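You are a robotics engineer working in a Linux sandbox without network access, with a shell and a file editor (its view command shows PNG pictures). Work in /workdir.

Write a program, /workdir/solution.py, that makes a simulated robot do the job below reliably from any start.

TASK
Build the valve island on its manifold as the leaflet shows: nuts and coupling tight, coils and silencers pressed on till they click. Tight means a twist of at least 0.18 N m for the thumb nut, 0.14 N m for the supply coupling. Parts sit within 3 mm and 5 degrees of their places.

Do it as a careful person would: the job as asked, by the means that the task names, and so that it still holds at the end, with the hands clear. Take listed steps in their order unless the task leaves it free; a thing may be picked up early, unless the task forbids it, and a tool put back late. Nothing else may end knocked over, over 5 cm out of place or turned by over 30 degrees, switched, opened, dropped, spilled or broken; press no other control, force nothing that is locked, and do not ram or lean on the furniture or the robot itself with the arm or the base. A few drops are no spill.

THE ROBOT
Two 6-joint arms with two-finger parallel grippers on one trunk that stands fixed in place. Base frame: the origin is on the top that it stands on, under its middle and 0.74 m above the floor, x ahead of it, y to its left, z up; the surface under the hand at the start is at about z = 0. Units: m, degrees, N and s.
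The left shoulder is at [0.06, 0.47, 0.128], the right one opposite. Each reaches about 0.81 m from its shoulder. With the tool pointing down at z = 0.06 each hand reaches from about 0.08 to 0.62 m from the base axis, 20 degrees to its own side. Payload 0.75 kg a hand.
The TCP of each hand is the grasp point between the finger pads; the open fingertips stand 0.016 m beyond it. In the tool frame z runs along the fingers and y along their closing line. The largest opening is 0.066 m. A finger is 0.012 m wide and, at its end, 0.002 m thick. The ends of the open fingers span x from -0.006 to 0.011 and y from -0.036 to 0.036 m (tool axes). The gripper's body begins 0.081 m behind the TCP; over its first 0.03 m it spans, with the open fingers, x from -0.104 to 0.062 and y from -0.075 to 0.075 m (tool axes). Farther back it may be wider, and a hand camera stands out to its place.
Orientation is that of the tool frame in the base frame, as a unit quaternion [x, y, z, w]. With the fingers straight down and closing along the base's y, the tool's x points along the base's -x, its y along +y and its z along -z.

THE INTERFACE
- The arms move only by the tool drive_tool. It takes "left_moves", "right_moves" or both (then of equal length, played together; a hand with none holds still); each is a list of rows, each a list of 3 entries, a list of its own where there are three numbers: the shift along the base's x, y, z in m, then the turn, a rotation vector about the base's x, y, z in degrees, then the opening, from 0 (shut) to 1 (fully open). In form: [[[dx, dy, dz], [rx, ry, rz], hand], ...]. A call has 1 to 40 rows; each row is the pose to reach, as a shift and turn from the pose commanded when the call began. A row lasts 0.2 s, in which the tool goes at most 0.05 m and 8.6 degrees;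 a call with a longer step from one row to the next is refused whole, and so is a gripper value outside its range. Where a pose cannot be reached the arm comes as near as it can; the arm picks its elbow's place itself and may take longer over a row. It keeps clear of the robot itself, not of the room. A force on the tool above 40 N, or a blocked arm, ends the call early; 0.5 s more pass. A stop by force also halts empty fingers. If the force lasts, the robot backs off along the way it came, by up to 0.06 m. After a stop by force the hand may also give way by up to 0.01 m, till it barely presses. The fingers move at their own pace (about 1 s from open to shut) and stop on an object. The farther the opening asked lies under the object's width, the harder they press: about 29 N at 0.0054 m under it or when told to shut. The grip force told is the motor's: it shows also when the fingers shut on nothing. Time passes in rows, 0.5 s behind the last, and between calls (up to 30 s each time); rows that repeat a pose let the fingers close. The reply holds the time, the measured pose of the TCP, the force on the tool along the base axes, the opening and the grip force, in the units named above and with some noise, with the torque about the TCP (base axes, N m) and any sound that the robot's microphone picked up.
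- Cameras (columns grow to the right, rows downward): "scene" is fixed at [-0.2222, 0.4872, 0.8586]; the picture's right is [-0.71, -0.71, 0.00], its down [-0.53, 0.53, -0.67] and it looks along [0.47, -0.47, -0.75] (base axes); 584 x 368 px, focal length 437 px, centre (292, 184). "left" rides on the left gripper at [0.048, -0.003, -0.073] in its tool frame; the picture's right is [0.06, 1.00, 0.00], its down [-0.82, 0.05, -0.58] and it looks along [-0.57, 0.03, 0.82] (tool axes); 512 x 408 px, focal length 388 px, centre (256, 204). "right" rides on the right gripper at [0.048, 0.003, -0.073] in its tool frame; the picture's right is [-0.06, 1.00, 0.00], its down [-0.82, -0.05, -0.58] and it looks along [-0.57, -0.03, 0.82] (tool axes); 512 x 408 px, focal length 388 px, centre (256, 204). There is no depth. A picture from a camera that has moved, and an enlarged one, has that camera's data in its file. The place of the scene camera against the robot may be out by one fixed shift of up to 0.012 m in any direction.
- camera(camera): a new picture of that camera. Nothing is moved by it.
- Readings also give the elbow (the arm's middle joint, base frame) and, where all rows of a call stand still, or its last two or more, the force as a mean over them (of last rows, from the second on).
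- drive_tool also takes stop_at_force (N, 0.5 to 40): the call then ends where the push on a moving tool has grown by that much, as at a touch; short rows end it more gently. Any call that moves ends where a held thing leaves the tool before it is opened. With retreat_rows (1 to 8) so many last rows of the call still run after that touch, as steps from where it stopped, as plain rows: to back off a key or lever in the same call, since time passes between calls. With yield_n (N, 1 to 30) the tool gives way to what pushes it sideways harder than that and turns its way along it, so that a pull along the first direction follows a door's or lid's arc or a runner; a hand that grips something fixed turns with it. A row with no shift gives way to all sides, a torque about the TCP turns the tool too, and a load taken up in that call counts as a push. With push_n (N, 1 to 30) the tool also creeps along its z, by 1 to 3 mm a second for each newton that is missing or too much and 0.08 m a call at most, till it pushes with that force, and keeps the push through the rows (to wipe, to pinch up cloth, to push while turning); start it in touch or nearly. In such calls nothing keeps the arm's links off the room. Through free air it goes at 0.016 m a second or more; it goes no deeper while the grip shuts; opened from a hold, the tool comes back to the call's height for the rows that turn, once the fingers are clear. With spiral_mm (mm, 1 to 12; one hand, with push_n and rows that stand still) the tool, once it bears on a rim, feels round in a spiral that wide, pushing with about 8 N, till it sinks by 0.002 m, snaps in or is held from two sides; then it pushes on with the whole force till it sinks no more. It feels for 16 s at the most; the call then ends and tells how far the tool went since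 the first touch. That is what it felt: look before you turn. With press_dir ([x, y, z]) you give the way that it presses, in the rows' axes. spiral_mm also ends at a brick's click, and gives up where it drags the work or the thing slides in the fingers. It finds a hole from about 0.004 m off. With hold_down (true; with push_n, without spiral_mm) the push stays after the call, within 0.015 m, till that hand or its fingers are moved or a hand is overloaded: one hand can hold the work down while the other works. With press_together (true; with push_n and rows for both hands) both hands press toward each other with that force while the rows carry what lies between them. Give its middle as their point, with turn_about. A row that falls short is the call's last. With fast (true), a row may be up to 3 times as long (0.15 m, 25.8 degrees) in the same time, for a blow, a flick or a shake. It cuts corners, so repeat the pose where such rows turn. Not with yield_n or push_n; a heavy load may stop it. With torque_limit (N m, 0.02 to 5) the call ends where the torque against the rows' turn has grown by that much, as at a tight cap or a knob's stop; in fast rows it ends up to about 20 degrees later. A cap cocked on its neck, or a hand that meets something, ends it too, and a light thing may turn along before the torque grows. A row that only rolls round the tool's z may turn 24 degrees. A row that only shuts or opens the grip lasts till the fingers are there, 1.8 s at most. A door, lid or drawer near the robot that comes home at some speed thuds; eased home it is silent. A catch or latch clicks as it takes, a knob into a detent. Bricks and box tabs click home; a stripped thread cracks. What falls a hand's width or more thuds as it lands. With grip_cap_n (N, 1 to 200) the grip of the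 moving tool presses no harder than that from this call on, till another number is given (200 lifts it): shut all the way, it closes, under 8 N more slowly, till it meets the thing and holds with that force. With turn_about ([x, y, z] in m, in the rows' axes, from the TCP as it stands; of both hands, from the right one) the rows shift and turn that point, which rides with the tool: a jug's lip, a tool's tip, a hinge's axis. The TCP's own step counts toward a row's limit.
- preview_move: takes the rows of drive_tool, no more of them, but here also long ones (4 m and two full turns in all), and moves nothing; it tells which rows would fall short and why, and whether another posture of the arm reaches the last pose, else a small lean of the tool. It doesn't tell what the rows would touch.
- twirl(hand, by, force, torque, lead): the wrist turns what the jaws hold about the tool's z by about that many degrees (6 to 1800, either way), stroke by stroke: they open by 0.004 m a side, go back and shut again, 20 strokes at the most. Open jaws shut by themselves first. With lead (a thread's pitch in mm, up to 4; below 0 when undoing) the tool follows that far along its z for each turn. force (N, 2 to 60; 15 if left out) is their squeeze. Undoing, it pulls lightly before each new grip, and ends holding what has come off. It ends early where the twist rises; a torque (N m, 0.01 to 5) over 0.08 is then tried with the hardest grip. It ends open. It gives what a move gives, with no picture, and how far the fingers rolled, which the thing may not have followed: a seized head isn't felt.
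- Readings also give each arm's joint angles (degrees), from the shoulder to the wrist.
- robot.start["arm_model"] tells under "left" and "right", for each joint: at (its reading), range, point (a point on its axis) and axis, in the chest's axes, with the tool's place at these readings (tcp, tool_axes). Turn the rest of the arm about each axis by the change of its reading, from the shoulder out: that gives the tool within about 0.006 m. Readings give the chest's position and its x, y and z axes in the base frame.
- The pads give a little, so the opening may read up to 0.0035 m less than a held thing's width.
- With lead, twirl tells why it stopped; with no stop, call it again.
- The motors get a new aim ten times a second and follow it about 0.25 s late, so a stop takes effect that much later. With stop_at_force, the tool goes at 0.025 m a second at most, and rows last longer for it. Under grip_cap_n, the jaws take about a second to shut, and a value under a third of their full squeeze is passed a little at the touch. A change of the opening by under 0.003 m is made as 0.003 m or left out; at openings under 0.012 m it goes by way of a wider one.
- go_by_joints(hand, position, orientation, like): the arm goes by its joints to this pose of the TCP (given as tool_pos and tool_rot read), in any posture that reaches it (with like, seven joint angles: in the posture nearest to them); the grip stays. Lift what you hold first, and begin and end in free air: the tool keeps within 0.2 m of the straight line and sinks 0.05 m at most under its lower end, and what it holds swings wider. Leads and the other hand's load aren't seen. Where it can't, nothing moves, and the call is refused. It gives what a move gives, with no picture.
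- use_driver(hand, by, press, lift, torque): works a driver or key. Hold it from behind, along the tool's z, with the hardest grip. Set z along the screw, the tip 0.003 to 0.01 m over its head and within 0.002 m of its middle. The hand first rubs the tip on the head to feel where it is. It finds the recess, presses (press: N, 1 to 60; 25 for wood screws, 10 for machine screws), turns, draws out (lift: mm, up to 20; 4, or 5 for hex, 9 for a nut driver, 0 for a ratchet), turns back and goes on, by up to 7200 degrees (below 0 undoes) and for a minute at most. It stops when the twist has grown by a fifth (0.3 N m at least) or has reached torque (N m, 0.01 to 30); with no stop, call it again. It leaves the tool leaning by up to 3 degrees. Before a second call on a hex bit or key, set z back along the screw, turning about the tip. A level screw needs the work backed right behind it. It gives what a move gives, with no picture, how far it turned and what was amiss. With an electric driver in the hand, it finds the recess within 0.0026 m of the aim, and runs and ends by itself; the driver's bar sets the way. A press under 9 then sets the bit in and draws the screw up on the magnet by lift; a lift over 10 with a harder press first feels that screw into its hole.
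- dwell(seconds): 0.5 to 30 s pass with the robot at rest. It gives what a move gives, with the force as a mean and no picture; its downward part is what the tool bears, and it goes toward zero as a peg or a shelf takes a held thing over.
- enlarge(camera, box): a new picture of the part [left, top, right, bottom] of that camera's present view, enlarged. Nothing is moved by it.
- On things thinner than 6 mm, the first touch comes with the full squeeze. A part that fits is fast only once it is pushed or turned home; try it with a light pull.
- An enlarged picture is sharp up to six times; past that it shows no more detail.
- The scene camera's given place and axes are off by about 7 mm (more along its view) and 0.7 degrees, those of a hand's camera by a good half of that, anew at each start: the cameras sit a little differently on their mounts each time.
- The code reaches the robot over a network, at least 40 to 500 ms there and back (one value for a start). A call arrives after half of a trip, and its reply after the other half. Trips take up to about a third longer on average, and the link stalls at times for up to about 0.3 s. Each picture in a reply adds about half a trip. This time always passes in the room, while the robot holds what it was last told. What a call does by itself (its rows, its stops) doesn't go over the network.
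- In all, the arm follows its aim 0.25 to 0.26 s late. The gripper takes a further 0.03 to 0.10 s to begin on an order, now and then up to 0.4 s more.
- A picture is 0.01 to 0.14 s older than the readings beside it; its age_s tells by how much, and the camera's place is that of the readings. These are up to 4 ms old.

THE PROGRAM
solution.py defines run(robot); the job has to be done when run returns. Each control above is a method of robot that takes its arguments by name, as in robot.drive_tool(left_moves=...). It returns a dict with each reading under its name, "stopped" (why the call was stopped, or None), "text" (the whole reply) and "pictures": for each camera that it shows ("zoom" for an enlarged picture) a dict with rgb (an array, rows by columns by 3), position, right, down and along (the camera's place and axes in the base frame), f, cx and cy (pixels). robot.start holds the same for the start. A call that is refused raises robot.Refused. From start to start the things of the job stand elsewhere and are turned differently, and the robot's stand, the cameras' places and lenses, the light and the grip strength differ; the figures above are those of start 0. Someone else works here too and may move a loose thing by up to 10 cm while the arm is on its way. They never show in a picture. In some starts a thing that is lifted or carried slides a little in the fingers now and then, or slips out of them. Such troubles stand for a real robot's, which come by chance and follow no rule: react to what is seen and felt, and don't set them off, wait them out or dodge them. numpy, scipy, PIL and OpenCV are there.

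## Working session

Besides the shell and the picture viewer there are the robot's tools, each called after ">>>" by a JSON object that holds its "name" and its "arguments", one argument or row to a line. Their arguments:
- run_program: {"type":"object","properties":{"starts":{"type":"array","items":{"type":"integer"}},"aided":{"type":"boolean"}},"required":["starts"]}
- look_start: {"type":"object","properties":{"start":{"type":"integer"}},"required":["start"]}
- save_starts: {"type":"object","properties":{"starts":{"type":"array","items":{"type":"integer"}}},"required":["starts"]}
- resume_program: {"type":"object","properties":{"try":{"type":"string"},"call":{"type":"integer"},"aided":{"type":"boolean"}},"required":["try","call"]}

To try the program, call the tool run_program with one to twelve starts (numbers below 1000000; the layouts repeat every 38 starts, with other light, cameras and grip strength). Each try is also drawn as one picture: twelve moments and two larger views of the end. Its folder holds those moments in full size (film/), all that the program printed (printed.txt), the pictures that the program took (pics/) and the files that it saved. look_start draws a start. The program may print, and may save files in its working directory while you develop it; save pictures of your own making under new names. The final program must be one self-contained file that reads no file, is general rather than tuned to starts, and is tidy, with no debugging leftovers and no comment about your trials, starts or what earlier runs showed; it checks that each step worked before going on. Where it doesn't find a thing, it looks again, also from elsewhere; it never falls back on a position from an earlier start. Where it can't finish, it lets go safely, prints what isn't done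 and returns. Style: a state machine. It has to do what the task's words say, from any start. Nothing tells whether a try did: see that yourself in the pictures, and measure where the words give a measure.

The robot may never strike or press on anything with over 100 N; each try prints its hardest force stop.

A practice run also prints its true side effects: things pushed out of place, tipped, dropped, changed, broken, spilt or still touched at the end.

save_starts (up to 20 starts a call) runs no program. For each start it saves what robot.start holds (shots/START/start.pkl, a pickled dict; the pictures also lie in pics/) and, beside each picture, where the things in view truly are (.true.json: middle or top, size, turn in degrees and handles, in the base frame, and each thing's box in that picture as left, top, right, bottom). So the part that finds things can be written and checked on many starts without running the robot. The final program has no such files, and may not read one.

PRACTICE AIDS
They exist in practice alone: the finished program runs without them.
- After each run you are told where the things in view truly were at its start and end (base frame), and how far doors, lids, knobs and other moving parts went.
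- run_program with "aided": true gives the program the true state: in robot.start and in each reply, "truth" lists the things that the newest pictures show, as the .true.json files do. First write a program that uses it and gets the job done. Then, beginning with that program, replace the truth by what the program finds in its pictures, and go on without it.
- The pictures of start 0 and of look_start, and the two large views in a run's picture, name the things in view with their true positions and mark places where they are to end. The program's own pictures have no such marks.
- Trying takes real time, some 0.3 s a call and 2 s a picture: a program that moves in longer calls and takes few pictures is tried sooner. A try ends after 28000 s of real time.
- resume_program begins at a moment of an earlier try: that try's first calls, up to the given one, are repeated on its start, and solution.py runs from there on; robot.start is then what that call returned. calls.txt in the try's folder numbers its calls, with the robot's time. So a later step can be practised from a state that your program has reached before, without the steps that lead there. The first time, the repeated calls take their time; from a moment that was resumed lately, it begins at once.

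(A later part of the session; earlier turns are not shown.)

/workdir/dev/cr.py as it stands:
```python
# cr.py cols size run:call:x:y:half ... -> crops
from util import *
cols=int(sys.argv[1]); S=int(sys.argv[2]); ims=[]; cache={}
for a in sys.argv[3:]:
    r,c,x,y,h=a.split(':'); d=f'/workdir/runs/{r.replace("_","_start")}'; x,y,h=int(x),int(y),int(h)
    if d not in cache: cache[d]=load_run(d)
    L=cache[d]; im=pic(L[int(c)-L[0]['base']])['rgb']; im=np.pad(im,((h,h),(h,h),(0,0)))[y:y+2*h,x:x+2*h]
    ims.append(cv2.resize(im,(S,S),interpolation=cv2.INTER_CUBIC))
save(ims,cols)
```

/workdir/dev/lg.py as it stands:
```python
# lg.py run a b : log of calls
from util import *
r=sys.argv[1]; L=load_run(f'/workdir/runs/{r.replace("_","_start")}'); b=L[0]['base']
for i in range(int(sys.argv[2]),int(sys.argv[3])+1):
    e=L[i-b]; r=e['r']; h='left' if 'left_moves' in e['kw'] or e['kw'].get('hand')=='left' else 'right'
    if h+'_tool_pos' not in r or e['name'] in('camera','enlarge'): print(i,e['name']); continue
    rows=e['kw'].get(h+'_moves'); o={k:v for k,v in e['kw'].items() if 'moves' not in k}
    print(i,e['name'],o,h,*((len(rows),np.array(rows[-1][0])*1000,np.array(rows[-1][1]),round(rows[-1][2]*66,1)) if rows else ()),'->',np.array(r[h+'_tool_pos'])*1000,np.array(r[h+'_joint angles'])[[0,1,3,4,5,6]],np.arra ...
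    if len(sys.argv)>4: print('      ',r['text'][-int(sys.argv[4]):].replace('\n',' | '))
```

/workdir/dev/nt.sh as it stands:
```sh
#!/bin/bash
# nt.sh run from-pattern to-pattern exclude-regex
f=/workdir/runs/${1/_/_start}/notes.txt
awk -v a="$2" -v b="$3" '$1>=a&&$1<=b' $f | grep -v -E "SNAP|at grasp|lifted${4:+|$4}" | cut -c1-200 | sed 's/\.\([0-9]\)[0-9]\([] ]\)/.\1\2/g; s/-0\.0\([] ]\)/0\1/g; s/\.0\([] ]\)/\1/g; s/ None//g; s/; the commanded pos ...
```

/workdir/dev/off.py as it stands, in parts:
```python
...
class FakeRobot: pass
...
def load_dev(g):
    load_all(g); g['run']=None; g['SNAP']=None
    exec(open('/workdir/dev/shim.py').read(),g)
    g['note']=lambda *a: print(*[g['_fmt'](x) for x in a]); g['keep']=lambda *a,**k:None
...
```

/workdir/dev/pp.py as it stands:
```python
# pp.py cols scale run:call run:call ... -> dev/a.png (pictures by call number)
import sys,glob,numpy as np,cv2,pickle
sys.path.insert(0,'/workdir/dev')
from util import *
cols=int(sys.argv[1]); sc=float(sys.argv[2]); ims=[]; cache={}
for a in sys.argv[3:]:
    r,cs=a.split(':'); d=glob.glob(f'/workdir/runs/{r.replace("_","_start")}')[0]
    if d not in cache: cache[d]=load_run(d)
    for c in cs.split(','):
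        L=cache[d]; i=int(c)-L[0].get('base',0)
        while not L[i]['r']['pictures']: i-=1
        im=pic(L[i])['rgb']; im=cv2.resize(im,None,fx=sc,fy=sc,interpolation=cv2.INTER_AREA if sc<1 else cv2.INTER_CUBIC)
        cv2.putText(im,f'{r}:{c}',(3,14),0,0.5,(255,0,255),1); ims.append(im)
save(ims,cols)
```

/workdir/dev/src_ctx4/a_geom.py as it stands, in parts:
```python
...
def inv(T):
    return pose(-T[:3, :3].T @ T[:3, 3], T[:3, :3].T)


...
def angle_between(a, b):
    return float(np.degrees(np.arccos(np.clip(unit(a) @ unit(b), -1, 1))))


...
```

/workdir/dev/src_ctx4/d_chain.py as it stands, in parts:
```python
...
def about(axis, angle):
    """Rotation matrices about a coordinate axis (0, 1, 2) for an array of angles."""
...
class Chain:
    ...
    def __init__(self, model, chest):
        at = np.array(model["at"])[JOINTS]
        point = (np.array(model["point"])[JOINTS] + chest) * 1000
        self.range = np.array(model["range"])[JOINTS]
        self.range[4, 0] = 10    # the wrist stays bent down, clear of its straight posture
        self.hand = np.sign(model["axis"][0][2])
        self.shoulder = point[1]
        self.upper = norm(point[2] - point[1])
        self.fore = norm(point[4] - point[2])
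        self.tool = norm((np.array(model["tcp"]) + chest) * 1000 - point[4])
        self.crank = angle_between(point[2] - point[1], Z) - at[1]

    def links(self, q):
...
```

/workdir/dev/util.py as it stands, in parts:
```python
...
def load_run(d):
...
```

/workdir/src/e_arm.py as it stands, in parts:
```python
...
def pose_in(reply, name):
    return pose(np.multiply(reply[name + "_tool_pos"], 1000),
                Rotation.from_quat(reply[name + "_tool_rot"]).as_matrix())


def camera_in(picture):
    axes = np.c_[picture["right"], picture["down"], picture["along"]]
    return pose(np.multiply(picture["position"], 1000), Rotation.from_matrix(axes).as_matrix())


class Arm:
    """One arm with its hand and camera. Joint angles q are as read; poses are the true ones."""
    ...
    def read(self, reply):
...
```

View /workdir/dev/a.png

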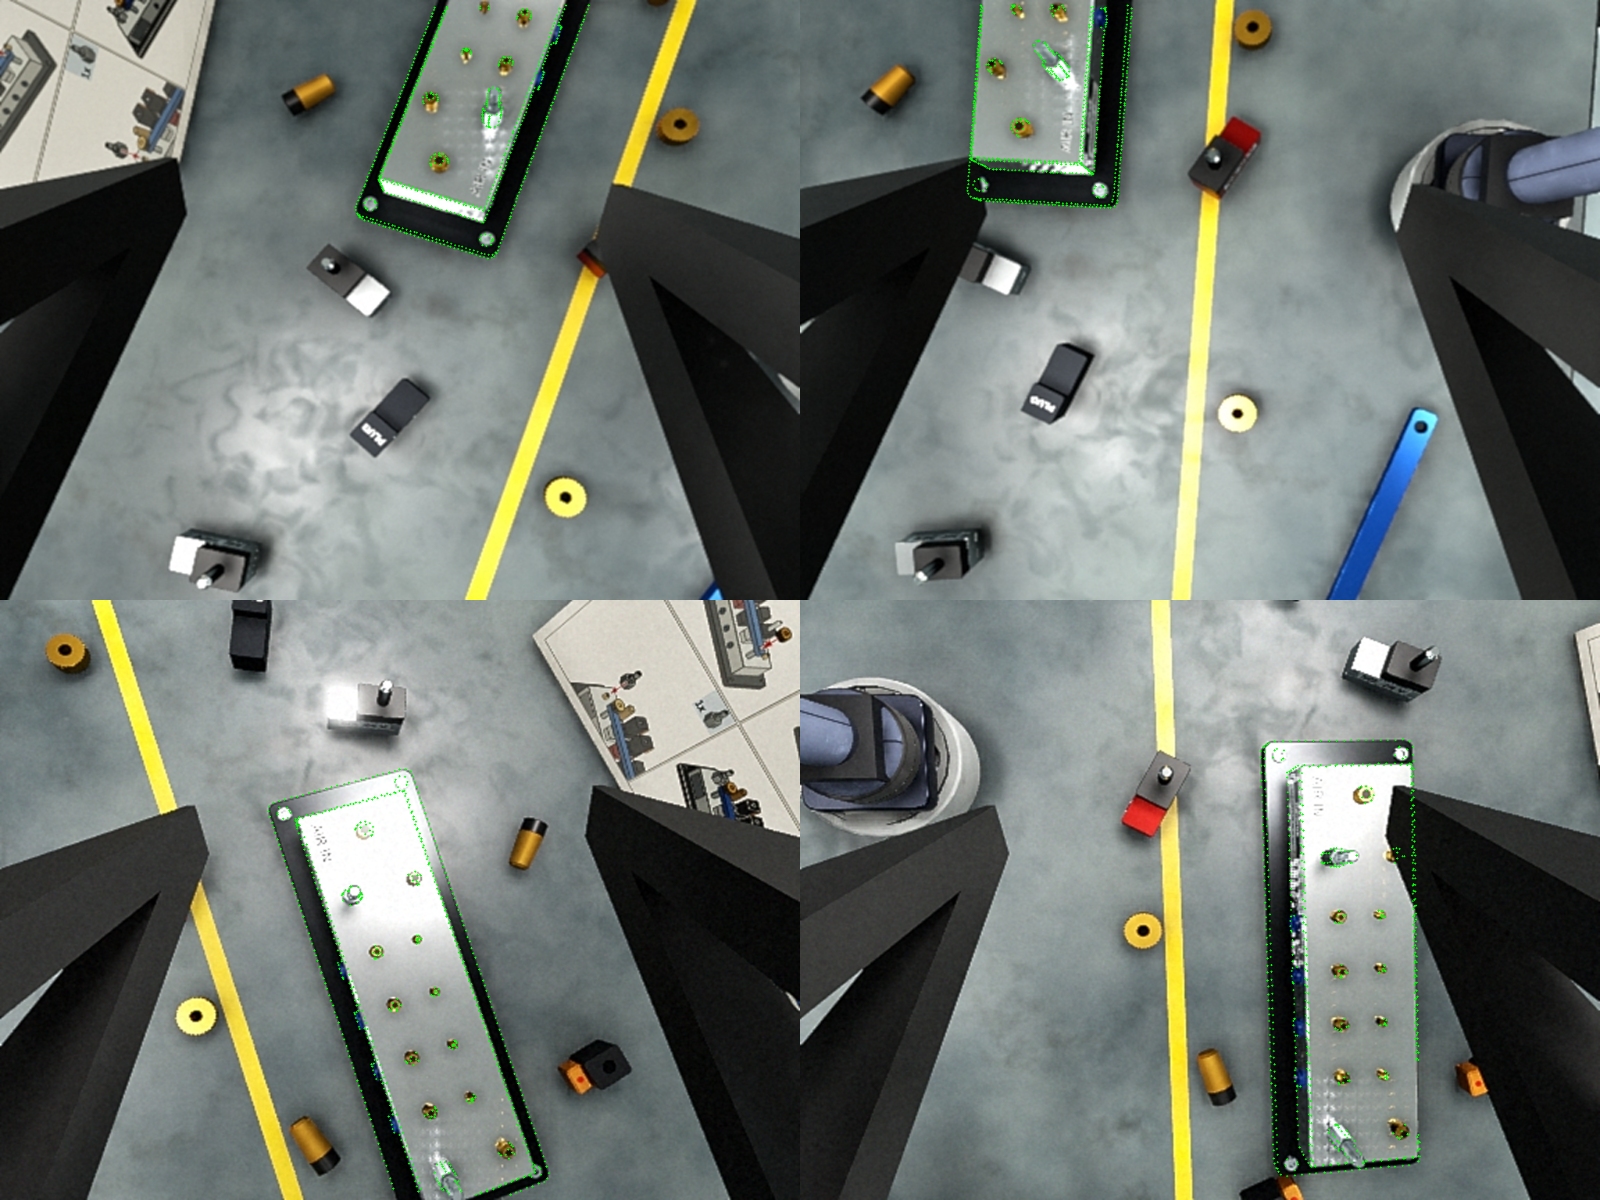

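```bash
cd /workdir/dev && cat > t61.py <<'E'
from off import *
load_dev(globals())
np.set_printoptions(precision=1,suppress=True,linewidth=200)
for n in range(38):
    r=FakeRobot(); r.start=pickle.load(open(f'/workdir/shots/{n}/start.pkl','rb'))
    out=[]
    for h in ('left','right'):
        a=Arm(r,h); T=pose_in(r.start,h)
        m=inv(T)@camera_in(r.start['pictures'][h])
        out+=[a.given_mount[:3,3],m[:3,3],round(angle_between(m[:3,2],Z),1),round(r.start['pictures'][h]['f'])]
    print(n,*out)
E
python3 t61.py
```

```text
0 [ 48.   -2.7 -73.8] [ 48.1  -2.8 -73.6] 35.3 388 [ 48.1   2.6 -73.7] [ 47.9   2.6 -73.8] 35.1 388
1 [ 47.7  -3.1 -73.8] [ 47.7  -3.1 -73.9] 35.1 388 [ 47.2   3.3 -74.1] [ 47.2   3.3 -74.1] 35.2 388
2 [ 47.7  -3.  -74. ] [ 47.9  -3.  -73.8] 35.1 388 [ 47.4   2.3 -74.2] [ 47.4   2.2 -74.1] 35.1 388
3 [ 48.   -3.5 -73.7] [ 47.9  -3.6 -73.9] 35.1 388 [ 47.4   2.2 -74. ] [ 47.4   2.4 -74.1] 35.1 388
4 [136.   -2.4 -73.3] [ 48.3  -2.2 -73.7] 35.1 388 [138.5  -9.9 -73.3] [ 48.2   2.9 -74. ] 35.0 388
5 [ 47.5  -2.7 -73.9] [ 47.4  -2.6 -74.2] 35.1 388 [ 47.4   3.8 -73.9] [ 47.4   3.7 -74. ] 35.1 388
6 [ 47.4  -3.2 -73.9] [ 47.5  -3.2 -73.9] 35.1 388 [ 47.5   3.2 -73.8] [ 47.4   2.8 -73.8] 35.0 388
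7 [ 48.   -3.6 -73.8] [ 48.1  -3.5 -74.1] 35.2 388 [ 47.3   1.9 -74. ] [ 47.5   1.8 -74.2] 35.1 388
8 [ 47.   -3.2 -73.6] [ 46.9  -3.3 -73.6] 35.1 388 [ 47.2   3.1 -74. ] [ 47.3   3.2 -74.1] 35.0 388
9 [132.6  -3.2 -73.1] [ 47.4  -3.3 -73.7] 35.1 388 [ 47.3   3.2 -73.8] [ 47.4   3.6 -73.8] 35.1 388
10 [ 47.7  -3.  -73.8] [ 47.2  -3.1 -73.9] 35.1 388 [ 47.6   3.1 -73.8] [ 47.3   3.2 -73.6] 35.1 388
11 [ 47.2  -2.9 -73.6] [ 47.3  -2.7 -74.1] 35.1 388 [ 46.9   3.3 -72.9] [ 46.9   3.3 -72.9] 35.2 388
12 [ 47.9  -2.4 -74. ] [ 48.1  -2.6 -74. ] 35.2 388 [ 48.3   3.1 -74. ] [ 48.5   3.  -73.9] 35.2 388
13 [ 47.8  -3.1 -73.4] [ 48.1  -3.1 -73.6] 35.2 388 [ 47.9   2.4 -73.5] [ 47.8   2.7 -73.8] 35.0 388
14 [ 47.7  -3.1 -73.6] [ 47.7  -3.3 -73.7] 35.0 388 [ 47.2   2.7 -73.6] [ 47.4   2.8 -73.9] 35.1 388
15 [ 47.6  -2.6 -74.1] [ 47.6  -2.5 -74.1] 35.0 388 [ 48.5   3.2 -74.4] [ 48.4   3.3 -74.2] 35.1 388
16 [ 47.2  -3.1 -73.7] [ 47.3  -3.1 -74. ] 35.1 388 [ 46.8   3.  -73.7] [ 47.1   2.8 -73.7] 35.0 388
17 [ 84.9  23.7 -73.6] [ 47.9  -2.3 -73.7] 35.1 388 [ 48.9   2.7 -73.9] [ 48.7   3.  -73.9] 35.0 388
18 [ 48.1  -2.7 -73.9] [ 48.2  -2.9 -74. ] 35.1 388 [ 48.2   2.5 -74. ] [ 48.2   2.3 -74. ] 35.1 388
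19 [ 47.8  -3.5 -74. ] [ 47.9  -3.3 -73.8] 35.2 388 [ 47.1   2.1 -74.6] [ 46.9   2.1 -74.6] 35.2 388
20 [ 47.6  -3.2 -73.8] [ 47.8  -3.3 -73.9] 35.0 388 [ 47.    2.9 -73.8] [ 47.2   2.7 -73.7] 35.1 388
21 [ 48.4  -2.9 -74. ] [ 48.3  -2.9 -74. ] 35.1 388 [ 48.6   2.4 -73.8] [ 48.4   2.4 -73.8] 35.0 388
22 [ 76.6   2.7 -73.4] [ 48.2  -2.9 -73.7] 35.1 388 [ 47.9   1.9 -73.7] [ 47.7   2.3 -73.8] 35.1 388
23 [ 51.6  -3.1 -74.2] [ 48.   -3.2 -74.1] 35.0 388 [ 47.4   2.4 -74. ] [ 47.5   2.2 -74. ] 35.0 388
24 [ 47.6  -2.3 -74. ] [ 47.4  -2.1 -74.3] 35.0 388 [ 48.5   3.3 -73.9] [ 48.7   3.3 -74. ] 35.1 388
25 [ 47.1  -3.3 -74. ] [ 47.2  -3.3 -74.2] 35.1 388 [ 47.1   3.  -73.9] [ 47.    2.7 -74. ] 35.1 388
26 [ 47.6  -2.4 -73.4] [ 47.3  -2.3 -73.7] 35.1 388 [ 48.4   3.4 -73.8] [ 48.2   3.6 -73.9] 35.2 388
27 [ 48.1  -2.6 -74. ] [ 48.2  -2.7 -74. ] 35.2 388 [ 48.5   2.6 -74.1] [ 48.5   2.6 -74.3] 35.0 388
28 [ 48.   -3.  -73.9] [ 48.1  -3.1 -74. ] 35.2 388 [ 47.9   2.2 -74. ] [ 47.9   2.  -74.4] 35.1 388
29 [ 47.2  -3.2 -73.6] [ 47.   -3.1 -73.8] 35.0 388 [ 47.    3.2 -73.7] [ 47.1   3.1 -73.7] 35.1 388
30 [ 47.9  -3.1 -73.7] [ 47.7  -2.9 -73.8] 35.0 388 [ 48.    2.2 -73.6] [ 48.    2.3 -73.8] 35.1 388
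31 [ 47.6  -2.7 -73.7] [ 47.7  -2.7 -73.6] 35.1 388 [ 47.8   3.5 -73.9] [ 47.6   3.7 -74.1] 35.1 388
32 [ 47.5  -2.9 -73.6] [ 47.3  -2.8 -73.6] 35.0 388 [ 47.9   3.3 -73.8] [ 47.9   3.3 -73.8] 35.1 388
33 [ 47.4  -3.4 -74. ] [ 47.6  -3.5 -73.9] 35.1 388 [ 47.    2.9 -74.2] [ 47.1   2.9 -74.1] 35.3 388
34 [ 47.9  -2.8 -73.6] [ 47.9  -2.7 -73.8] 35.1 388 [ 48.2   3.  -73.7] [ 48.    3.2 -73.8] 35.0 388
35 [ 48.1  -3.  -73.8] [ 47.8  -2.7 -73.9] 35.1 388 [ 50.4   2.9 -71.9] [ 50.3   3.  -71.9] 35.0 388
36 [ 47.8  -3.4 -73.7] [ 47.9  -3.3 -73.8] 35.1 388 [ 47.2   2.8 -73.8] [ 47.1   2.6 -73.9] 35.1 388
37 [ 47.1  -3.2 -74. ] [ 47.   -2.9 -74.1] 35.1 388 [ 47.4   3.4 -73.9] [ 47.4   3.7 -74.1] 35.1 388
```

```bash
cd /workdir/dev && cat > t61.py <<'E'
from off import *
load_dev(globals())
np.set_printoptions(precision=1,suppress=True,linewidth=200)
for n,h in [(0,'left'),(4,'left'),(4,'right'),(9,'left'),(17,'left'),(22,'left'),(23,'left'),(35,'right')]:
    r=FakeRobot(); r.start=pickle.load(open(f'/workdir/shots/{n}/start.pkl','rb'))
    a=Arm(r,h); m=r.start['arm_model'][h]
    print(n,h,m['at'],r.start[h+'_joint angles'],r.start[h+'_tool_pos'],'crank %.1f'%a.chain.crank,round(a.chain.upper,1),round(a.chain.fore,1),round(a.chain.tool,1),a.chain.shoulder)
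E
python3 t61.py
```

```text
0 left [51.06, 13.39, 0.0, 68.62, -0.01, 98.68, 51.02] [51.1, 13.4, 0.0, 68.6, 0.0, 98.7, 51.0] [0.3254, 0.1417, 0.2482] crank 11.2 305.9 300.0 199.8 [ 60.  470.  128.1]
4 left [0.11, -19.51, 0.0, 91.64, -0.13, 108.29, -0.2] [0.1, -19.5, 0.0, 91.6, -0.1, 108.3, -0.2] [0.3005, 0.4699, 0.3231] crank 27.8 305.9 300.0 199.7 [ 60.1 469.8 127.9]
4 right [8.3, -19.76, 0.0, 91.2, 0.03, 109.04, 8.21] [8.3, -19.8, 0.0, 91.2, 0.0, 109.0, 8.2] [0.2947, -0.4357, 0.3263] crank 28.3 305.9 300.0 199.7 [  60.1 -470.2  127.9]
9 left [0.1, -19.24, 0.0, 90.83, -0.11, 108.92, 0.11] [0.1, -19.2, 0.0, 90.8, -0.1, 108.9, 0.1] [0.3003, 0.4701, 0.326] crank 27.2 305.9 299.9 199.7 [ 60.  470.2 127.9]
17 left [35.55, -15.48, 0.0, 86.75, -0.07, 109.08, 35.5] [35.5, -15.5, 0.0, 86.8, -0.1, 109.1, 35.5] [0.2719, 0.3189, 0.3297] crank 19.7 305.8 300.0 199.8 [ 60.2 470.2 128. ]
22 left [11.96, -13.95, 0.0, 81.23, 0.0, 113.09, 11.87] [12.0, -14.0, 0.0, 81.2, 0.0, 113.1, 11.9] [0.3153, 0.4159, 0.3497] crank 16.7 305.8 300.0 199.7 [ 60.  470.3 128.1]
23 left [1.01, -11.56, 0.0, 90.32, 0.03, 101.74, 0.93] [1.0, -11.6, 0.0, 90.3, 0.0, 101.7, 0.9] [0.3508, 0.4648, 0.2927] crank 11.9 305.9 300.0 199.8 [ 60.1 469.9 128. ]
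35 right [-0.02, -3.88, 0.0, 99.03, -0.14, 85.42, -0.16] [0.0, -3.9, 0.0, 99.0, -0.1, 85.4, -0.2] [0.3961, -0.4707, 0.2047] crank 11.2 305.9 300.0 199.8 [  60.2 -470.   127.9]
```

```bash
cd /workdir && cat > dev/ed.py <<'E'
def sub(f,a,b):
    f='/workdir/src/'+f; s=open(f).read(); assert s.count(a)==1,(f,a,s.count(a)); open(f,'w').write(s.replace(a,b))
E
cd dev && python3 - <<'E'
from ed import *
sub('d_chain.py',"        self.crank = angle_between(point[2] - point[1], Z) - at[1]\n",
"        out, _, up = (point[2] - point[1]) @ about(2, self.hand * at[0])\n        self.crank = np.degrees(np.arctan2(out, up)) - at[1]\n")
E
python3 t61.py | grep -o "crank [0-9.]*" | tr '\n' ' '; cd ..; grep -n "MOVE\|TROUBLE\|MISSED" runs/028_start6/notes.txt | cut -d: -f2- | cut -c1-130
```

```text
crank 11.2 crank 11.2 crank 11.2 crank 11.2 crank 11.2 crank 11.2 crank 11.2 crank 11.2 94 MOVE silver valve on station 1 left 90 0.60 False [166.53 123.68] [247.36 89.22 44.00]
118 MOVE red valve on station 2 left 60 0.60 False [134.38 224.01] [248.04 51.23 44.00]
141 MOVE blanking block on station 3 left 60 0.60 False [302.92 272.33] [248.72 13.24 44.00]
164 MOVE silver valve on station 4 right 60 1.23 False [113.65 45.05] [249.40 -24.76 44.00]
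185 MOVE clamp bar left 4 1.40 False [328.55 469.36] [230.38 31.91 66.00]
210 MOVE thumb nut 1 left 6 0.00 False [388.09 310.65] [228.63 129.89 76.00]
264 MOVE thumb nut 2 left 9 3.00 True [400.66 141.45] [120.00 -40.00 0.00]
279 MOVE thumb nut 2 right 8 0.00 False [119.75 -38.90] [232.14 -66.07 76.00]
378 MOVE thumb nut 1 left 6 0.00 False [228.63 129.89] [228.63 129.89 76.00]
413 MOVE coil on station 1 left 33 1.01 False [385.76 -17.00] [258.36 89.42 78.00]
422 MOVE coil on station 1 right 30 3.00 True [365.25 -250.44] [125.63 -36.75 0.00]
438 MOVE coil on station 1 left 0 0.00 False [117.81 -40.66] [258.36 89.42 78.00]
464 MOVE coil on station 2 right 0 3.70 True [330.26 -196.31] [125.63 -43.25 0.00]
481 MOVE coil on station 2 left 0 0.70 False [119.69 -39.74] [259.04 51.43 78.00]
506 MOVE coil on station 4 right 30 0.48 False [419.16 -54.77] [260.40 -24.56 78.00]
533 MOVE silencer 1 right 211 9.46 True [84.40 -326.87] [150.00 -40.00 0.00]
548 MOVE silencer 1 right 211 9.46 True [84.58 -326.93] [150.00 -40.00 0.00]
563 MOVE silencer 1 right 211 9.46 True [84.72 -327.13] [150.00 -40.00 0.00]
578 MOVE silencer 1 right 211 9.46 True [84.39 -326.93] [150.00 -40.00 0.00]
593 MOVE silencer 1 right 211 9.46 True [84.60 -326.87] [150.00 -40.00 0.00]
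608 MOVE silencer 1 right 211 9.46 True [84.69 -326.95] [150.00 -40.00 0.00]
623 MOVE silencer 1 right 211 9.46 True [84.59 -326.66] [150.00 -40.00 0.00]
638 MOVE silencer 1 right 211 9.46 True [84.28 -326.86] [150.00 -40.00 0.00]
653 MOVE silencer 1 right 211 9.46 True [84.69 -326.75] [150.00 -40.00 0.00]
668 MOVE silencer 1 right 211 9.46 True [84.51 -326.96] [150.00 -40.00 0.00]
683 MOVE silencer 1 right 211 9.46 True [84.62 -326.99] [150.00 -40.00 0.00]
698 MOVE silencer 1 right 211 9.46 True [84.58 -326.75] [150.00 -40.00 0.00]
713 MOVE silencer 1 right 211 9.46 True [84.60 -326.82] [150.00 -40.00 0.00]
728 MOVE silencer 1 right 211 9.46 True [84.56 -326.98] [150.00 -40.00 0.00]
```

```bash
cd /workdir && dev/nt.sh 028_6 525 565 | cut -c1-150; cat dev/hv.py | head -30; sed -n 533,550p runs/028_start6/calls.txt | cut -c1-100
```

```text
525 sunk -3 [-0.5 0.3 0.8 0 0.5 -0.2]
526 pushed 6 [-0.2 0.4 0.5 0 0.5 -0.3] (1.2 1.6 13.10)
527 pushed 12 [0 0.3 -0.1 0 0.7 -0.3] (5.4 8.9 19.40) snap
529 released [-0.2 -0.2 -0.2 -0.1 0.8 -0.4]
531 STATE inspect
533 inspect coil on station 4 0.6 0.7 [0.2 -0.3 -0.1 0.1 -0.2 0.1] (0.7 0.7 0.3 0.3 0.2 0.28)
533    TRUE [262 -27 92] -90 0
533 STATE choose
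533 MOVE silencer 1 right 211 9.4 True [84.4 -326.8] [150 -40 0]
533 STATE approach
535 hover silencer 89.6 0.89
536    close 0.8 -0.6 [0 0 1.2 0 0 0]
536 STATE grasp
540 gripped 0 18 22.6 [39.5 -2.2 -43.6 0 1.6 0.3]
542 STATE search
546 guess [83 -327] silencer 78.90
548 identify [84.4 -326.8] ((silencer 81) (thumb nut 8) (supply coupling 7)) silencer 0.87
548 STATE choose
548 MOVE silencer 1 right 211 9.4 True [84.5 -326.9] [150 -40 0]
548 STATE approach
550 hover silencer 88.8 0.89
551    close 0.8 -0.5 [0 -0.2 1.2 0 0 0]
551 STATE grasp
555 gripped 0 18 22.8 [39 -1.4 -43.9 -0.3 1.3 0.5]
557 STATE search
561 guess [83 -327] silencer 79.57
563 identify [83.9 -326.4] ((silencer 82) (supply coupling 9) (thumb nut 7)) silencer 0.86
563 STATE choose
563 MOVE silencer 1 right 211 9.4 True [84.7 -327.1] [150 -40 0]
563 STATE approach
565 hover silencer 89.6 0.89
# hv.py cols run:calls  -> hover pictures with the fitted shapes
from off import *
load_all(globals())
KINDS={k.name:k for k in SMALL_KINDS+[BAR]}
cols=int(sys.argv[1]); sc=float(sys.argv[2]); ims=[]
for a in sys.argv[3:]:
    r,cs=a.split(':'); L=load_run(f'/workdir/runs/{r.replace("_","_start")}')
    for c in cs.split(','):
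        e=L[int(c)-L[0]['base']]; X_=dict(e['extra']); cont=[]; B=[]
        cam=[d['camera'] for d in X_.values() if 'camera' in d]
        v=View(pic(e),cam[0] if cam else np.eye(4))
        if 'held' in X_:
            d=X_['held']; w=d.get('width',24)
            F=(fingers(round(w)),d['camera']@inv(d['mount']),0.8)
            cont+=[Contour(KINDS[d['kind']].shape,d['T'],v,[F]),Contour(F[0],F[1],v,[(KINDS[d['kind']].shape,d['T'],0)])]; B=[F,(KINDS[d['kind']].shape,d['T'],1.5)]
        if 'island' in X_ and 'filled' in X_['island']:
            d=X_['island']; S=joined([(MANIFOLD,np.eye(4))]+[(s.kind.shape,s.local) for s,f in zip(leaflet_steps(),d['filled']) if f])
            cont.append(Contour(S,d['T'],v,B))
        if 'check' in X_ or 'hover' in X_:
            d=X_.get('check') or X_['hover']; cont.append(Contour(KINDS[d['kind']].shape,d['T'],v))
        ims.append(draw(v,cont,sc,f'{r}:{c}'))
save(ims,cols)
533 1413.4 s camera
534 1426.2 s drive_tool
535 1426.4 s camera
536 1426.9 s enlarge
537 1428.6 s drive_tool
538 1429.8 s drive_tool
539 1430.8 s drive_tool
540 1432.1 s drive_tool
541 1433.5 s drive_tool
542 1435.9 s drive_tool
543 1439.8 s drive_tool
544 1440.0 s camera
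545 1443.7 s drive_tool
546 1443.9 s camera
547 1449.3 s drive_tool
548 1449.6 s camera
549 1464.1 s drive_tool
550 1464.4 s camera
```

```bash
cd /workdir/dev && sed -i "s/L\[0\]\['base'\]/L[0].get('base',0)/" hv.py pp.py cr.py lg.py; python3 - <<'E'
from off import *
load_dev(globals())
np.set_printoptions(precision=1,suppress=True,linewidth=200)
L=load_run('/workdir/runs/028_start6')
for i in (534,537,538,539,540,541):
    r=L[i]['r']; print(i,r['right_tool_pos'],r['right_joint angles'],r['right_force'],r['stopped'],[l for l in r['text'].split('\n') if 'short' in l or 'clear' in l or 'near' in l][:2], len(L[i]['kw']['right_moves']), np.array(L[i]['kw']['right_moves'][-1][0])*1000)
print(L[537]['r']['text'][:600])
E
```

```text
534 [0.0894, -0.3323, 0.0984] [33.1, -20.3, 0.0, 148.0, 30.0, 84.3, 38.1] [1.1, 0.3, 3.1] None ["right hand out of reach, approached as far as the arm can: row 17 (row 17: the arm would meet the robot's body; short by 0.019 m and 0.0 degrees)"] 21 [-251.7 -284.6 -137. ]
537 [0.0872, -0.3338, 0.0804] [32.6, -17.1, 0.0, 150.2, 30.6, 80.3, 35.1] [0.4, 1.1, 3.8] None ["right hand out of reach, approached as far as the arm can: row 4 (row 4: the arm would meet the robot's body; short by 0.004 m and 0.0 degrees)"] 13 [  1.7   0.8 -78.9]
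538 [0.087, -0.3339, 0.0797] [32.6, -17.0, 0.0, 150.3, 30.6, 80.1, 35.1] [0.1, 0.3, 2.9] None ["right hand out of reach, approached as far as the arm can: row 2 (row 2: the arm would meet the robot's body; short by 0.005 m and 1.0 degrees)"] 12 [  2.9   2.3 -60.4]
539 [0.0868, -0.334, 0.0795] [32.6, -17.0, 0.0, 150.4, 30.6, 80.1, 35.1] [-0.1, 0.6, 3.5] None ["right hand out of reach, approached as far as the arm can: row 1 (row 1: the arm would meet the robot's body; short by 0.004 m and 1.0 degrees)"] 11 [  3.1   2.4 -59.6]
540 [0.0864, -0.3341, 0.0787] [32.6, -16.6, 0.0, 150.4, 30.6, 80.1, 34.8] [0.9, 0.4, 2.5] None [] 1 [0. 0. 0.]
541 [0.0863, -0.3342, 0.0786] [32.5, -16.6, 0.0, 150.5, 30.7, 80.1, 34.9] [0.8, 0.0, 1.8] None [] 1 [0. 0. 0.]
clock: 1428.6
left_tool_pos: [0.3257, 0.5228, 0.335]
left_tool_rot: [0.953, -0.049, 0.292, -0.071]
left_force: [0.6, -0.2, 0.8]
left_torque: [0.03, 0.0, -0.01]
left_gripper_width: 0.066
left_gripper_force: 0.1
left_joint angles: [-11.7, -36.1, 0.0, 108.1, 0.6, 73.0, 162.4]
left_elbow: [-0.066, 0.4439, 0.405]
right_tool_pos: [0.0872, -0.3338, 0.0804]
right_tool_rot: [0.138, 0.921, 0.041, -0.362]
right_force: [0.4, 1.1, 3.8]
right_torque: [-0.07, 0.11, 0.09]
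right_gripper_width: 0.0319
right_gripper_force: 0.0
right_joint angles: [32.6, -17.1, 0.0, 150.2, 30.6, 80.3, 35.1]
right_elbow: [0.0338, 
```

```bash
cd /workdir && grep "MOVE\|TROUBLE\|MISSED" runs/028_start7/notes.txt | cut -c1-130; dev/nt.sh 028_7 325 365 "STATE" | cut -c1-150
```

```text
112 MOVE silver valve on station 1 left 0 1.73 False [413.13 58.74] [297.54 -11.76 44.00]
136 MOVE red valve on station 2 right 90 1.52 False [162.33 84.00] [297.63 -49.76 44.00]
158 MOVE blanking block on station 3 left 94 3.60 False [395.01 365.93] [297.71 -87.76 44.00]
167 TROUBLE the part slipped out of the left hand
176 MOVE blanking block on station 3 left 94 3.60 False [410.72 360.42] [297.71 -87.76 44.00]
200 MOVE silver valve on station 4 left 30 3.60 True [138.27 331.18] [120.00 40.00 0.00]
214 MOVE silver valve on station 4 right 90 0.60 False [120.57 39.33] [297.79 -125.76 44.00]
235 MOVE clamp bar left 1 5.64 True [276.01 303.63] [130.00 130.00 0.00]
252 MOVE clamp bar right 2 2.63 False [130.01 129.63] [279.67 -68.80 66.00]
277 MOVE thumb nut 1 left 4 0.28 False [179.17 -62.30] [279.46 29.20 76.00]
332 MOVE thumb nut 2 right 246 4.05 True [427.44 -17.81] [120.00 -40.00 0.00]
347 MOVE thumb nut 2 right 8 0.00 False [120.28 -37.65] [279.88 -166.80 76.00]
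355 TROUBLE the part slipped out of the right hand
364 MOVE thumb nut 2 left 0 inf False [37.55 -132.25] [279.88 -166.80 76.00]
325 stroke 193.4 [-0.7 -0.1 -1.2 -1.1 -0.1] 0.4 -0.02x 24.4
325    TRUE [277 28 84] 46 0
328 released [-0.7 -0.1 -1.3 -1.1 -0.2 143.4]
332 inspect thumb nut 1 0.6 0.8 [0.1 0.1 -0.6 0.7 2.6 8.6] (0.8 0.8 0.3 0.3 0.25)
332    TRUE [277 28 84] 46 0
332 MOVE thumb nut 2 right 246 4 True [427.4 -17.8] [120 -40 0]
335 hover thumb nut 90 0.84
336    close 0.6 0 [-0.7 0.3 0 0 0 -19.1]
338 gripped 25.1 26 25.3 [-1 0.6 -0.5 0.1 0 0]
341 held 0.8 0.8 83.7 [1.7 0.6 -1.4 -0.1 0.1 0.1] 
345 released [2.6 -0.3 -0.5 0.1 -0.4 0.1]
347 MOVE thumb nut 2 right 8 0 False [120.2 -37.6] [279.8 -166.8 76]
349 hover thumb nut 78.7 0.83
350    close 0.6 -0.2 [-2.8 -0.7 0 0 0 -3.9]
353 gripped 24.8 26 24.8 [-0.8 0.5 -1.4 0.1 0 0]
354 sector (-164 164)
355 TROUBLE the part slipped out of the right hand
362 guess [38 -135] thumb nut 66.81
362 guess [-40 384] blanking block 4.73
362 guess [476 228] supply coupling -21.99
362 guess [284 303] supply coupling 0.08
362 guess [-40 -57] blanking block 5.30
364 identify [40.1 -133.2] ((thumb nut 79) (silencer 23) (supply coupling 5)) thumb nut 0.72
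364 MOVE thumb nut 2 left 0 inf False [37.5 -132.2] [279.8 -166.8 76]
```

```bash
cd /workdir && grep "MOVE\|TROUBLE\|MISSED" runs/028_start1/notes.txt | cut -c1-130
```

```text
111 MOVE silver valve on station 1 left 2 1.08 False [181.69 171.56] [300.53 -12.50 44.00]
120 TROUBLE the part slipped out of the left hand
129 MOVE silver valve on station 1 left 2 1.08 False [183.03 173.14] [300.53 -12.50 44.00]
149 MOVE red valve on station 2 left 92 2.70 False [229.05 456.72] [300.54 -50.50 44.00]
165 MOVE red valve on station 2 left 92 2.70 False [237.98 454.10] [300.54 -50.50 44.00]
181 MOVE red valve on station 2 left 92 2.70 False [246.51 452.47] [300.54 -50.50 44.00]
208 MOVE blanking block on station 3 left 94 3.60 False [447.95 327.11] [300.55 -88.50 44.00]
230 MOVE silver valve on station 4 right 63 2.60 False [420.27 -23.22] [300.56 -126.50 44.00]
253 MOVE clamp bar left 1 5.65 True [287.52 339.33] [130.00 130.00 0.00]
269 MOVE clamp bar right 2 2.56 False [131.06 127.15] [282.55 -69.51 66.00]
286 MISSED
304 MOVE thumb nut 1 left 6 0.00 False [372.40 184.98] [282.51 28.49 76.00]
359 MOVE thumb nut 2 right 7 0.00 False [449.34 -124.92] [282.58 -167.51 76.00]
378 MOVE thumb nut 2 right 6 0.00 False [149.33 37.92] [282.58 -167.51 76.00]
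396 MOVE thumb nut 2 right 6 0.00 False [148.81 38.82] [282.58 -167.51 76.00]
411 MISSED
421 MOVE thumb nut 2 right 6 0.00 False [152.94 46.46] [282.58 -167.51 76.00]
440 MOVE thumb nut 2 right 6 0.00 False [150.38 39.40] [282.58 -167.51 76.00]
457 MISSED
518 MOVE thumb nut 1 left 6 0.00 False [282.51 28.49] [282.51 28.49 76.00]
543 TROUBLE the thumb nut is not between the fingers
548 MOVE thumb nut 1 left 4 0.11 False [282.19 28.61] [282.51 28.49 76.00]
568 MOVE coil on station 1 right 0 0.88 False [407.26 -237.41] [311.53 -12.50 78.00]
594 MOVE coil on station 2 right 30 0.70 False [162.32 -43.79] [311.54 -50.50 78.00]
603 TROUBLE the part slipped out of the right hand
617 MOVE coil on station 2 right 0 0.70 False [354.51 -385.19] [311.54 -50.50 78.00]
643 MOVE coil on station 4 right 126 14.00 True [223.18 -82.44] [107.88 -47.00 27.00]
657 MOVE coil on station 4 right 126 14.00 True [223.25 -83.39] [107.88 -47.00 27.00]
671 MOVE coil on station 4 left 6 6.00 True [119.70 -40.71] [123.25 -134.37 0.00]
```

```bash
cd /workdir && dev/nt.sh 028_1 149 208 "STATE" | cut -c1-130; echo; dev/nt.sh 028_1 359 460 "STATE|TRUE" | cut -c1-130
```

```text
149 inspect silver valve on station 1 0.8 0.7 [0 0 -0.7 -0.5 0.3 0.2] (0.7 0.7 0.4 0.32)
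149    TRUE [295 -13 74] -90 0
149 MOVE red valve on station 2 left 92 2.7 False [229 456.7] [300.5 -50.5 44]
151 hover red valve 96.6 0.77
152    close 0.8 -0.6 [-0.5 0 0 0 0 0]
156 gripped 7.6 54 33.4 [12.7 -0.9 -47.8 -0.3 0.5 0.1]
163 guess [224 453] red valve 126.93
163 guess [215 651] silver valve 31.90
165 identify [239.4 454.3] ((red valve 134) (blanking block 38) (silver valve 37)) red valve 0.83
165 MOVE red valve on station 2 left 92 2.7 False [237.9 454.1] [300.5 -50.5 44]
167 hover red valve 92.1 0.78
168    close 0.7 -0.6 [0.1 -1.4 0 0 0 -0.4]
172 gripped 33.1 54 33 [7.5 -2.9 -26.5 0 0.6 -0.6]
179 guess [233 447] red valve 128.45
179 guess [182 288] red valve 0.36
181 identify [247.1 453] ((red valve 139) (blanking block 37) (silver valve 17)) red valve 0.79
181 MOVE red valve on station 2 left 92 2.7 False [246.5 452.4] [300.5 -50.5 44]
183 hover red valve 91 0.79
184    close 0.7 -0.5 [0 -0.5 0 0 0 -0.3]
186 gripped 53.6 54 33.8 [0.1 -0.8 0.2 0 0.1 0.1]
189 held 0.5 0.5 140.5 [0.3 0.1 0 0.1 -0.5 0] 
189 island 0.7 191.9 [0.7 0.5 0.7 -0.1 0.2 0]
189 error [0.2 0.9 30 -0.3 0 -0.2]
191 held 0.5 0.5 130 [0.3 0.2 0.1 0.2 -0.5 0] 
191 island 0.7 197.9 [0.1 -0.1 0.3 0 0 0]
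192 held 0.5 0.5 174.4 [0.1 0.1 -0.1 0.1 -0.1 0.1] 
192 error [-1 0 10.4 -0.1 0.7 0.2]
199 aligned (0 0) [-0.2 0 14.4 -0.3 0.1 0.1] 6
200 dipped [-0.4 0 2.9 -0.6 0.9 0.1]
200    TRUE [295 -51 77] -90 1
201 sunk -3 [0 0.6 0 0.3 -0.3 0]
202 pushed 8 [-0.4 0.6 0 0.4 -0.3 0.4] (2.3 -7.3 13.50)
204 released [0 0.7 -1 0.5 -0.4 0.4]
208 inspect red valve on station 2 0.7 0.7 [0.2 -0.2 -1 0.2 1 0.6] (0.7 0.7 0.3 0.31)
208    TRUE [295 -51 74] -90 0
208 MOVE blanking block on station 3 left 94 3.6 False [447.9 327.1] [300.5 -88.5 44]

359 inspect thumb nut 1 0.6 0.8 [0.1 0.1 0 0.3 1.7 2.5] (0.8 0.8 0.5 0.2 0.29)
359 MOVE thumb nut 2 right 7 0 False [449.3 -124.9] [282.5 -167.5 76]
363 hover thumb nut 78.8 0.72
364    close 0.6 1 [0 -0.3 0 0 0 23.7]
366 gripped 24.8 26 33 [1.1 0.1 1.2 0.3 -0.3 0.3]
367 sector (-164 164)
369 held 0.8 0.8 95.2 [-2.6 0.2 -1.6 0 -0.1 -0.1] 
369 island 0.4 71 [1.1 0.1 -1.5 0 1.7 -1.5]
369 error [-0.3 0 30.8 -0.3 1.5 -1.5]
372 held 0.7 0.7 82.2 [-2.4 0.2 -1.2 0.1 0.1 0] 
376 released [-1.4 0.7 -0.9 -0.1 0 0]
378 MOVE thumb nut 2 right 6 0 False [149.3 37.9] [282.5 -167.5 76]
380 hover thumb nut 93.1 0.85
381    close 0.7 -0.6 [0.3 3.8 0 0 0 4.3]
385 gripped 24.8 26 33.2 [1 0.7 0.5 -0.1 0.1 0]
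386 sector (-164 164)
388 held 0.8 0.8 92.6 [2 -0.2 -1.7 -0.2 -0.1 0] 
388 island 0.4 70.6 [-1.1 0 -0.4 0.2 -1.6 -1.2]
388 error [-1.7 0.8 30.5 0.1 -1.9 -1.2]
390 held 0.6 0.6 74.4 [3.1 -0.1 -3.2 0.2 0.5 0] 
394 released [-0.7 -1.1 -3.3 -0.1 -0.1 0]
396 MOVE thumb nut 2 right 6 0 False [148.8 38.8] [282.5 -167.5 76]
398 hover thumb nut 75 0.86
399    close 0.7 0.8 [-4.4 -2.1 0 0 0 5.2]
401 gripped 24.1 26 33.4 [1.2 0.7 1.2 0 -0.1 0]
402 sector (-164 164)
404 held 0.8 0.8 94.3 [1 -0.3 -0.5 -0.3 0 0.1] 
404 island 0.4 62.7 [-1.2 -0.1 -1.5 0.3 -1.5 -1.2]
404 error [-3.1 -0.8 32 0.2 -1.6 -1.2]
406 held 0.8 0.8 95.9 [1 -0.2 -0.7 0 0.3 0.1] 
406 island 0.4 61.7 [0 0.1 -1 0 -0.2 0]
407 held 0.6 0.6 121.5 [0 -0.2 1.1 -0.3 0.1 -0.1] 
407 error [-0.4 0.3 15 0.1 0 -0.1]
407 aligned (0 0) [-0.4 0.3 15 0.1 0 -0.1] 0
408 dipped [0.7 0 6.6 0.2 -0.9 -0.3]
409 pushed [0.9 0.2 6.4 0.3 -0.9 -0.2]
410 stroke 324 [1.3 -0.2 6.5 -0.4 -0.9] 6.2 0.05x 24.5
411 pulled 5.4 [-2.4 -1.3 11.9 -0.3 -0.2 35.3] (0.5 -0.4 -3.60)
411 MISSED
413 held 0.1 0.7 101.3 [-1.3 -0.1 0.2 0 -16.8 -0.3] SLID
413 island 0.6 115.8 [0.5 -0.8 3.1 0.3 1.1 0.7]
413 error [-3 -3.3 21.1 5.9 -15.4 35.4]
415 held 0.6 0.7 85.6 [0.2 -0.1 -0.7 -0.1 -0.5 0] 
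419 released [3.7 6.1 7 1.1 -1.4 -1.9]
421 MOVE thumb nut 2 right 6 0 False [152.9 46.4] [282.5 -167.5 76]
423 hover thumb nut 80.5 0.87
424    close 0.7 0.2 [-2.8 -0.3 0 0 0 -29.5]
428 gripped 24.5 26 33.2 [1.4 0.6 -0.9 -0.1 0.1 -0.1]
429 sector (-164 164)
432 held 0.7 0.7 86.7 [1.7 -0.2 -1.2 -0.4 -0.1 0.1] 
432 island 0.4 65.2 [-1.3 0 -1.1 0.6 -1.4 -1.1]
432 error [-1.4 -1.1 27.4 0.1 -1.6 -1.1]
434 held 0.6 0.6 73 [1.9 -0.1 -1.9 -0.1 -0.2 0.1] 
438 released [0.4 -0.2 -4.4 0 0 0.1]
440 MOVE thumb nut 2 right 6 0 False [150.3 39.4] [282.5 -167.5 76]
442 hover thumb nut 82.1 0.87
443    close 0.6 1.4 [-4.8 -1.4 0 0 0 -23.6]
446 gripped 24.5 26 32.5 [-0.6 0.2 -1.4 -0.2 0 0.1]
447 sector (-164 164)
450 held 0.7 0.7 89.2 [0.3 -0.2 0 -0.2 0.2 0.1] 
450 island 0.4 59.3 [-1.2 -0.1 -2.4 0.5 -1.5 -1.2]
450 error [-4.7 -1.1 27 0.5 -1.6 -1]
452 held 0.8 0.8 91.9 [0.2 -0.1 -0.1 0 0.4 0] 
452 island 0.4 54.9 [0.3 0.2 -1 0 -0.2 0]
453 held 0.7 0.6 139.6 [-0.6 -0.1 1.3 -0.2 0.6 0] 
453 error [-0.1 0.6 16.3 0.1 0.3 0.3]
453 aligned (0 0) [-0.1 0.6 16.3 0.1 0.3 0.3] 0
454 dipped [2.6 0.9 7.6 0.6 -0.9 0]
455 pushed [2.6 1 7.5 0.5 -0.7 0]
456 stroke 280.2 [7.9 -6.9 4.4 -1.9 -1.4] 6.4 -0.04x 24.5 STOP
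457 pulled 11.9 [0.4 -3.2 16.3 -0.4 0.2 80.5] (-0.2 -0.2 -2.80)
457 MISSED
459 held 0.8 0.8 94.1 [0 -0.2 0.4 -0.1 -0.1 0] 
459 island 0.6 118.3 [0.3 0 2 0.1 1 0.7]
459 error [-1.4 -3.8 25 1.2 1.2 81.9]
```

```bash
cd /workdir && dev/nt.sh 028_1 518 568 "STATE" | cut -c1-130; echo; dev/nt.sh 028_1 594 720 "STATE|guess" | cut -c1-130
```

```text
518 inspect thumb nut 2 0.7 0.7 [0.3 -0.3 -0.8 -2.4 2 12.6] (0.7 0.7 0.2 0.2 0.33)
518    TRUE [277 -168 83] -77 0
518 MOVE thumb nut 1 left 6 0 False [282.5 28.4] [282.5 28.4 76]
523 island 0.6 292.2 [-0.1 -0.3 0 0 0 0]
525 gripped 24.5 26 33.1 [0.2 -0.5 -0.2 0.1 -0.1 0]
525 sector (-164 164)
526 pulled 0 [-1.3 0.9 -1.3 0.1 -1.2 178.3] (0 3 -19.20)
526    TRUE [277 28 84] -18 0
528 stroke 65.9 [0 2.5 -1.6 0.6 -1.1] 0 -0.09x 24.5 STOP
528    TRUE [277 28 84] -81 0
538 tighten (0.21x 0.15x 0.20x 0.19x 0.17x 0.23x 0.23x 0.23x 0.27x) 24.1
538    TRUE [277 28 84] -121 0
543    regrip 8.4 12.27
543 TROUBLE the thumb nut is not between the fingers
548 inspect thumb nut 1 0.6 0.8 [-0.1 -0.1 0 1.3 0.5 -2.5] (0.8 0.8 0.4 0.1 0.23)
548    TRUE [277 28 84] -121 0
548 MOVE thumb nut 1 left 4 0.1 False [282.1 28.6] [282.5 28.4 76]
550 island 0.7 163.7 [-0.6 -0.7 0.7 0.6 0 0]
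553 gripped 24.8 26 33.1 [-1.6 -0.7 -0.5 0.2 0 0]
553 sector (-164 164)
554 pulled 0 [1.3 0.5 -0.4 -0.2 2.6 142.4] (0.5 -2.2 -13.50)
554    TRUE [277 28 84] -121 0
556 stroke 2.5 [1.4 0.1 -1.3 -0.2 2.5] 0 -0.15x 24.5 STOP
556    TRUE [277 28 84] -116 0
561 tighten (0.07x 0.24x 0.28x 0.30x) 24.1
561    TRUE [277 28 84] -127 0
564 released [1.8 -0.5 0 -0.8 1.4 123]
568 inspect thumb nut 1 0.6 0.8 [-0.1 0 0 0.1 1.6 2.2] (0.8 0.8 0.2 0.2 0.25)
568    TRUE [277 28 84] -127 0
568 MOVE coil on station 1 right 0 0.8 False [407.2 -237.4] [311.5 -12.5 78]

594 inspect coil on station 1 0.6 0.6 [-0.4 0.4 0 -0.2 0.6 -0.4] (0.6 0.6 0.3 0.2 0.2 0.23)
594    TRUE [313 -13 92] -90 0
594 MOVE coil on station 2 right 30 0.7 False [162.3 -43.7] [311.5 -50.5 78]
596 hover coil 91.9 0.83
597    close 0.6 0.3 [0.3 1.2 0 0 0 0.1]
601 gripped 23 24 33.1 [-0.1 0.7 0.7 -0.3 0 0]
603 TROUBLE the part slipped out of the right hand
612 identify [221.7 -82.6] ((coil 73) (blanking block 56) (silver valve 39)) coil 0.42
615 identify [221.7 -82.6] ((blanking block 51) (coil 49) (silver valve 27)) coil 0.42
617 identify [221.7 -82.6] ((coil 71) (silencer 30) (blanking block 30)) coil 0.42
617 MOVE coil on station 2 right 0 0.7 False [354.5 -385.1] [311.5 -50.5 78]
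620 hover coil 92.7 0.75
621    close 0.6 0.9 [-0.8 -0.7 0 0 0 1.3]
623 gripped 23 24 33.3 [1.1 1.1 -0.3 0.2 0.1 -0.2]
626 held 0.6 0.6 110.3 [0 -0.2 -0.2 0.7 -0.3 0.3] 
626 island 0.5 248 [0.4 0 -0.7 0.4 0.3 -0.2]
626 error [0.8 0.1 46.6 1 -0.4 0.2]
628 held 0.6 0.6 110.8 [0 -0.2 -0.3 0.9 -0.5 0.5] 
628 island 0.5 214 [0 0.2 0.1 0 0 0]
629 held 0.5 0.5 152 [0 -0.2 -0.1 0.6 -0.3 0.4] 
629 error [0 0.8 30 -0.1 0 0.1]
631 aligned (0 0) [0.6 0.2 30.2 0 0.1 -0.2] 2
632 dipped [0.8 -0.5 20.8 -0.6 -0.7 -0.2]
632    TRUE [313 -51 113] -90 2
632    TRUE [313 -13 92] -90 0
633 sunk 14 [1.4 -1.2 13.9 0.1 0 -0.2]
634 sunk -3 [0.7 -1 0.8 0.2 0.5 0.1]
635 pushed 6 [1.2 -1.5 0.6 0.3 0.7 0.1] (0 1.1 12.10)
636 pushed 12 [1.4 -1.6 0.4 0.2 0.7 0.1] (1.8 4.3 18.00)
637 pushed 18 [1.3 -1.1 -0.5 0.4 0.8 0.1] (2.2 6.4 19.90) snap
639 released [1.8 -2 -1.4 0.2 0.8 0.1]
643 inspect coil on station 2 0.6 0.6 [0.3 -0.4 0 0.4 0.1 -1.1] (0.6 0.6 0.2 0.2 0.2 0.17)
643    TRUE [312 -51 92] -90 0
643    TRUE [313 -13 92] -90 0
643 MOVE coil on station 4 right 126 14 True [223.1 -82.4] [107.8 -47 27]
646 hover coil 23.8 0.30
652 identify [221.4 -83.3] ((coil 73) (blanking block 56) (silver valve 37)) coil 0.42
655 identify [221.4 -83.3] ((silver valve 28) (coil 24) (blanking block 22)) coil 0.42
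657 identify [221.4 -83.3] ((silver valve 34) (blanking block 22) (coil 17)) coil 0.42
657 MOVE coil on station 4 right 126 14 True [223.2 -83.3] [107.8 -47 27]
659 hover coil 22.9 0.29
660    close 0.1 -2.5 [0 14.1 3.4 -5 0 0]
662 gripped 26.6 28 32.9 [-1.7 1.3 -0.4 -0.2 -0.3 0.4]
665 held 0.2 0.6 39.3 [-4.9 5.7 0.1 0 -1.6 6.6] SLID
669 released [1.2 6.9 -1.3 0.1 -0.1 -0.1]
671 MOVE coil on station 4 left 6 6 True [119.7 -40.7] [123.2 -134.3 0]
675 hover coil -18.7 0.12
684 identify [372.3 -328.8] ((supply coupling 29) (coil 16) (silver valve 11)) supply coupling 0.40
686 identify [372.3 -328.8] ((silver valve 29) (supply coupling 25) (coil 11)) supply coupling 0.40
688 identify [372.3 -328.8] ((supply coupling 37) (silver valve 26) (coil 6)) supply coupling 0.61
690 identify [-37.7 -385.3] ((blanking block 9) (silver valve 5) (coil 4)) blanking block 0.24
692 identify [54 1.7] ((silver valve 8) (blanking block 7) (supply coupling 3)) silver valve 0.29
695 identify [181.3 77.7] ((thumb nut 2) (coil -5) (silencer -7)) thumb nut 0.24
```

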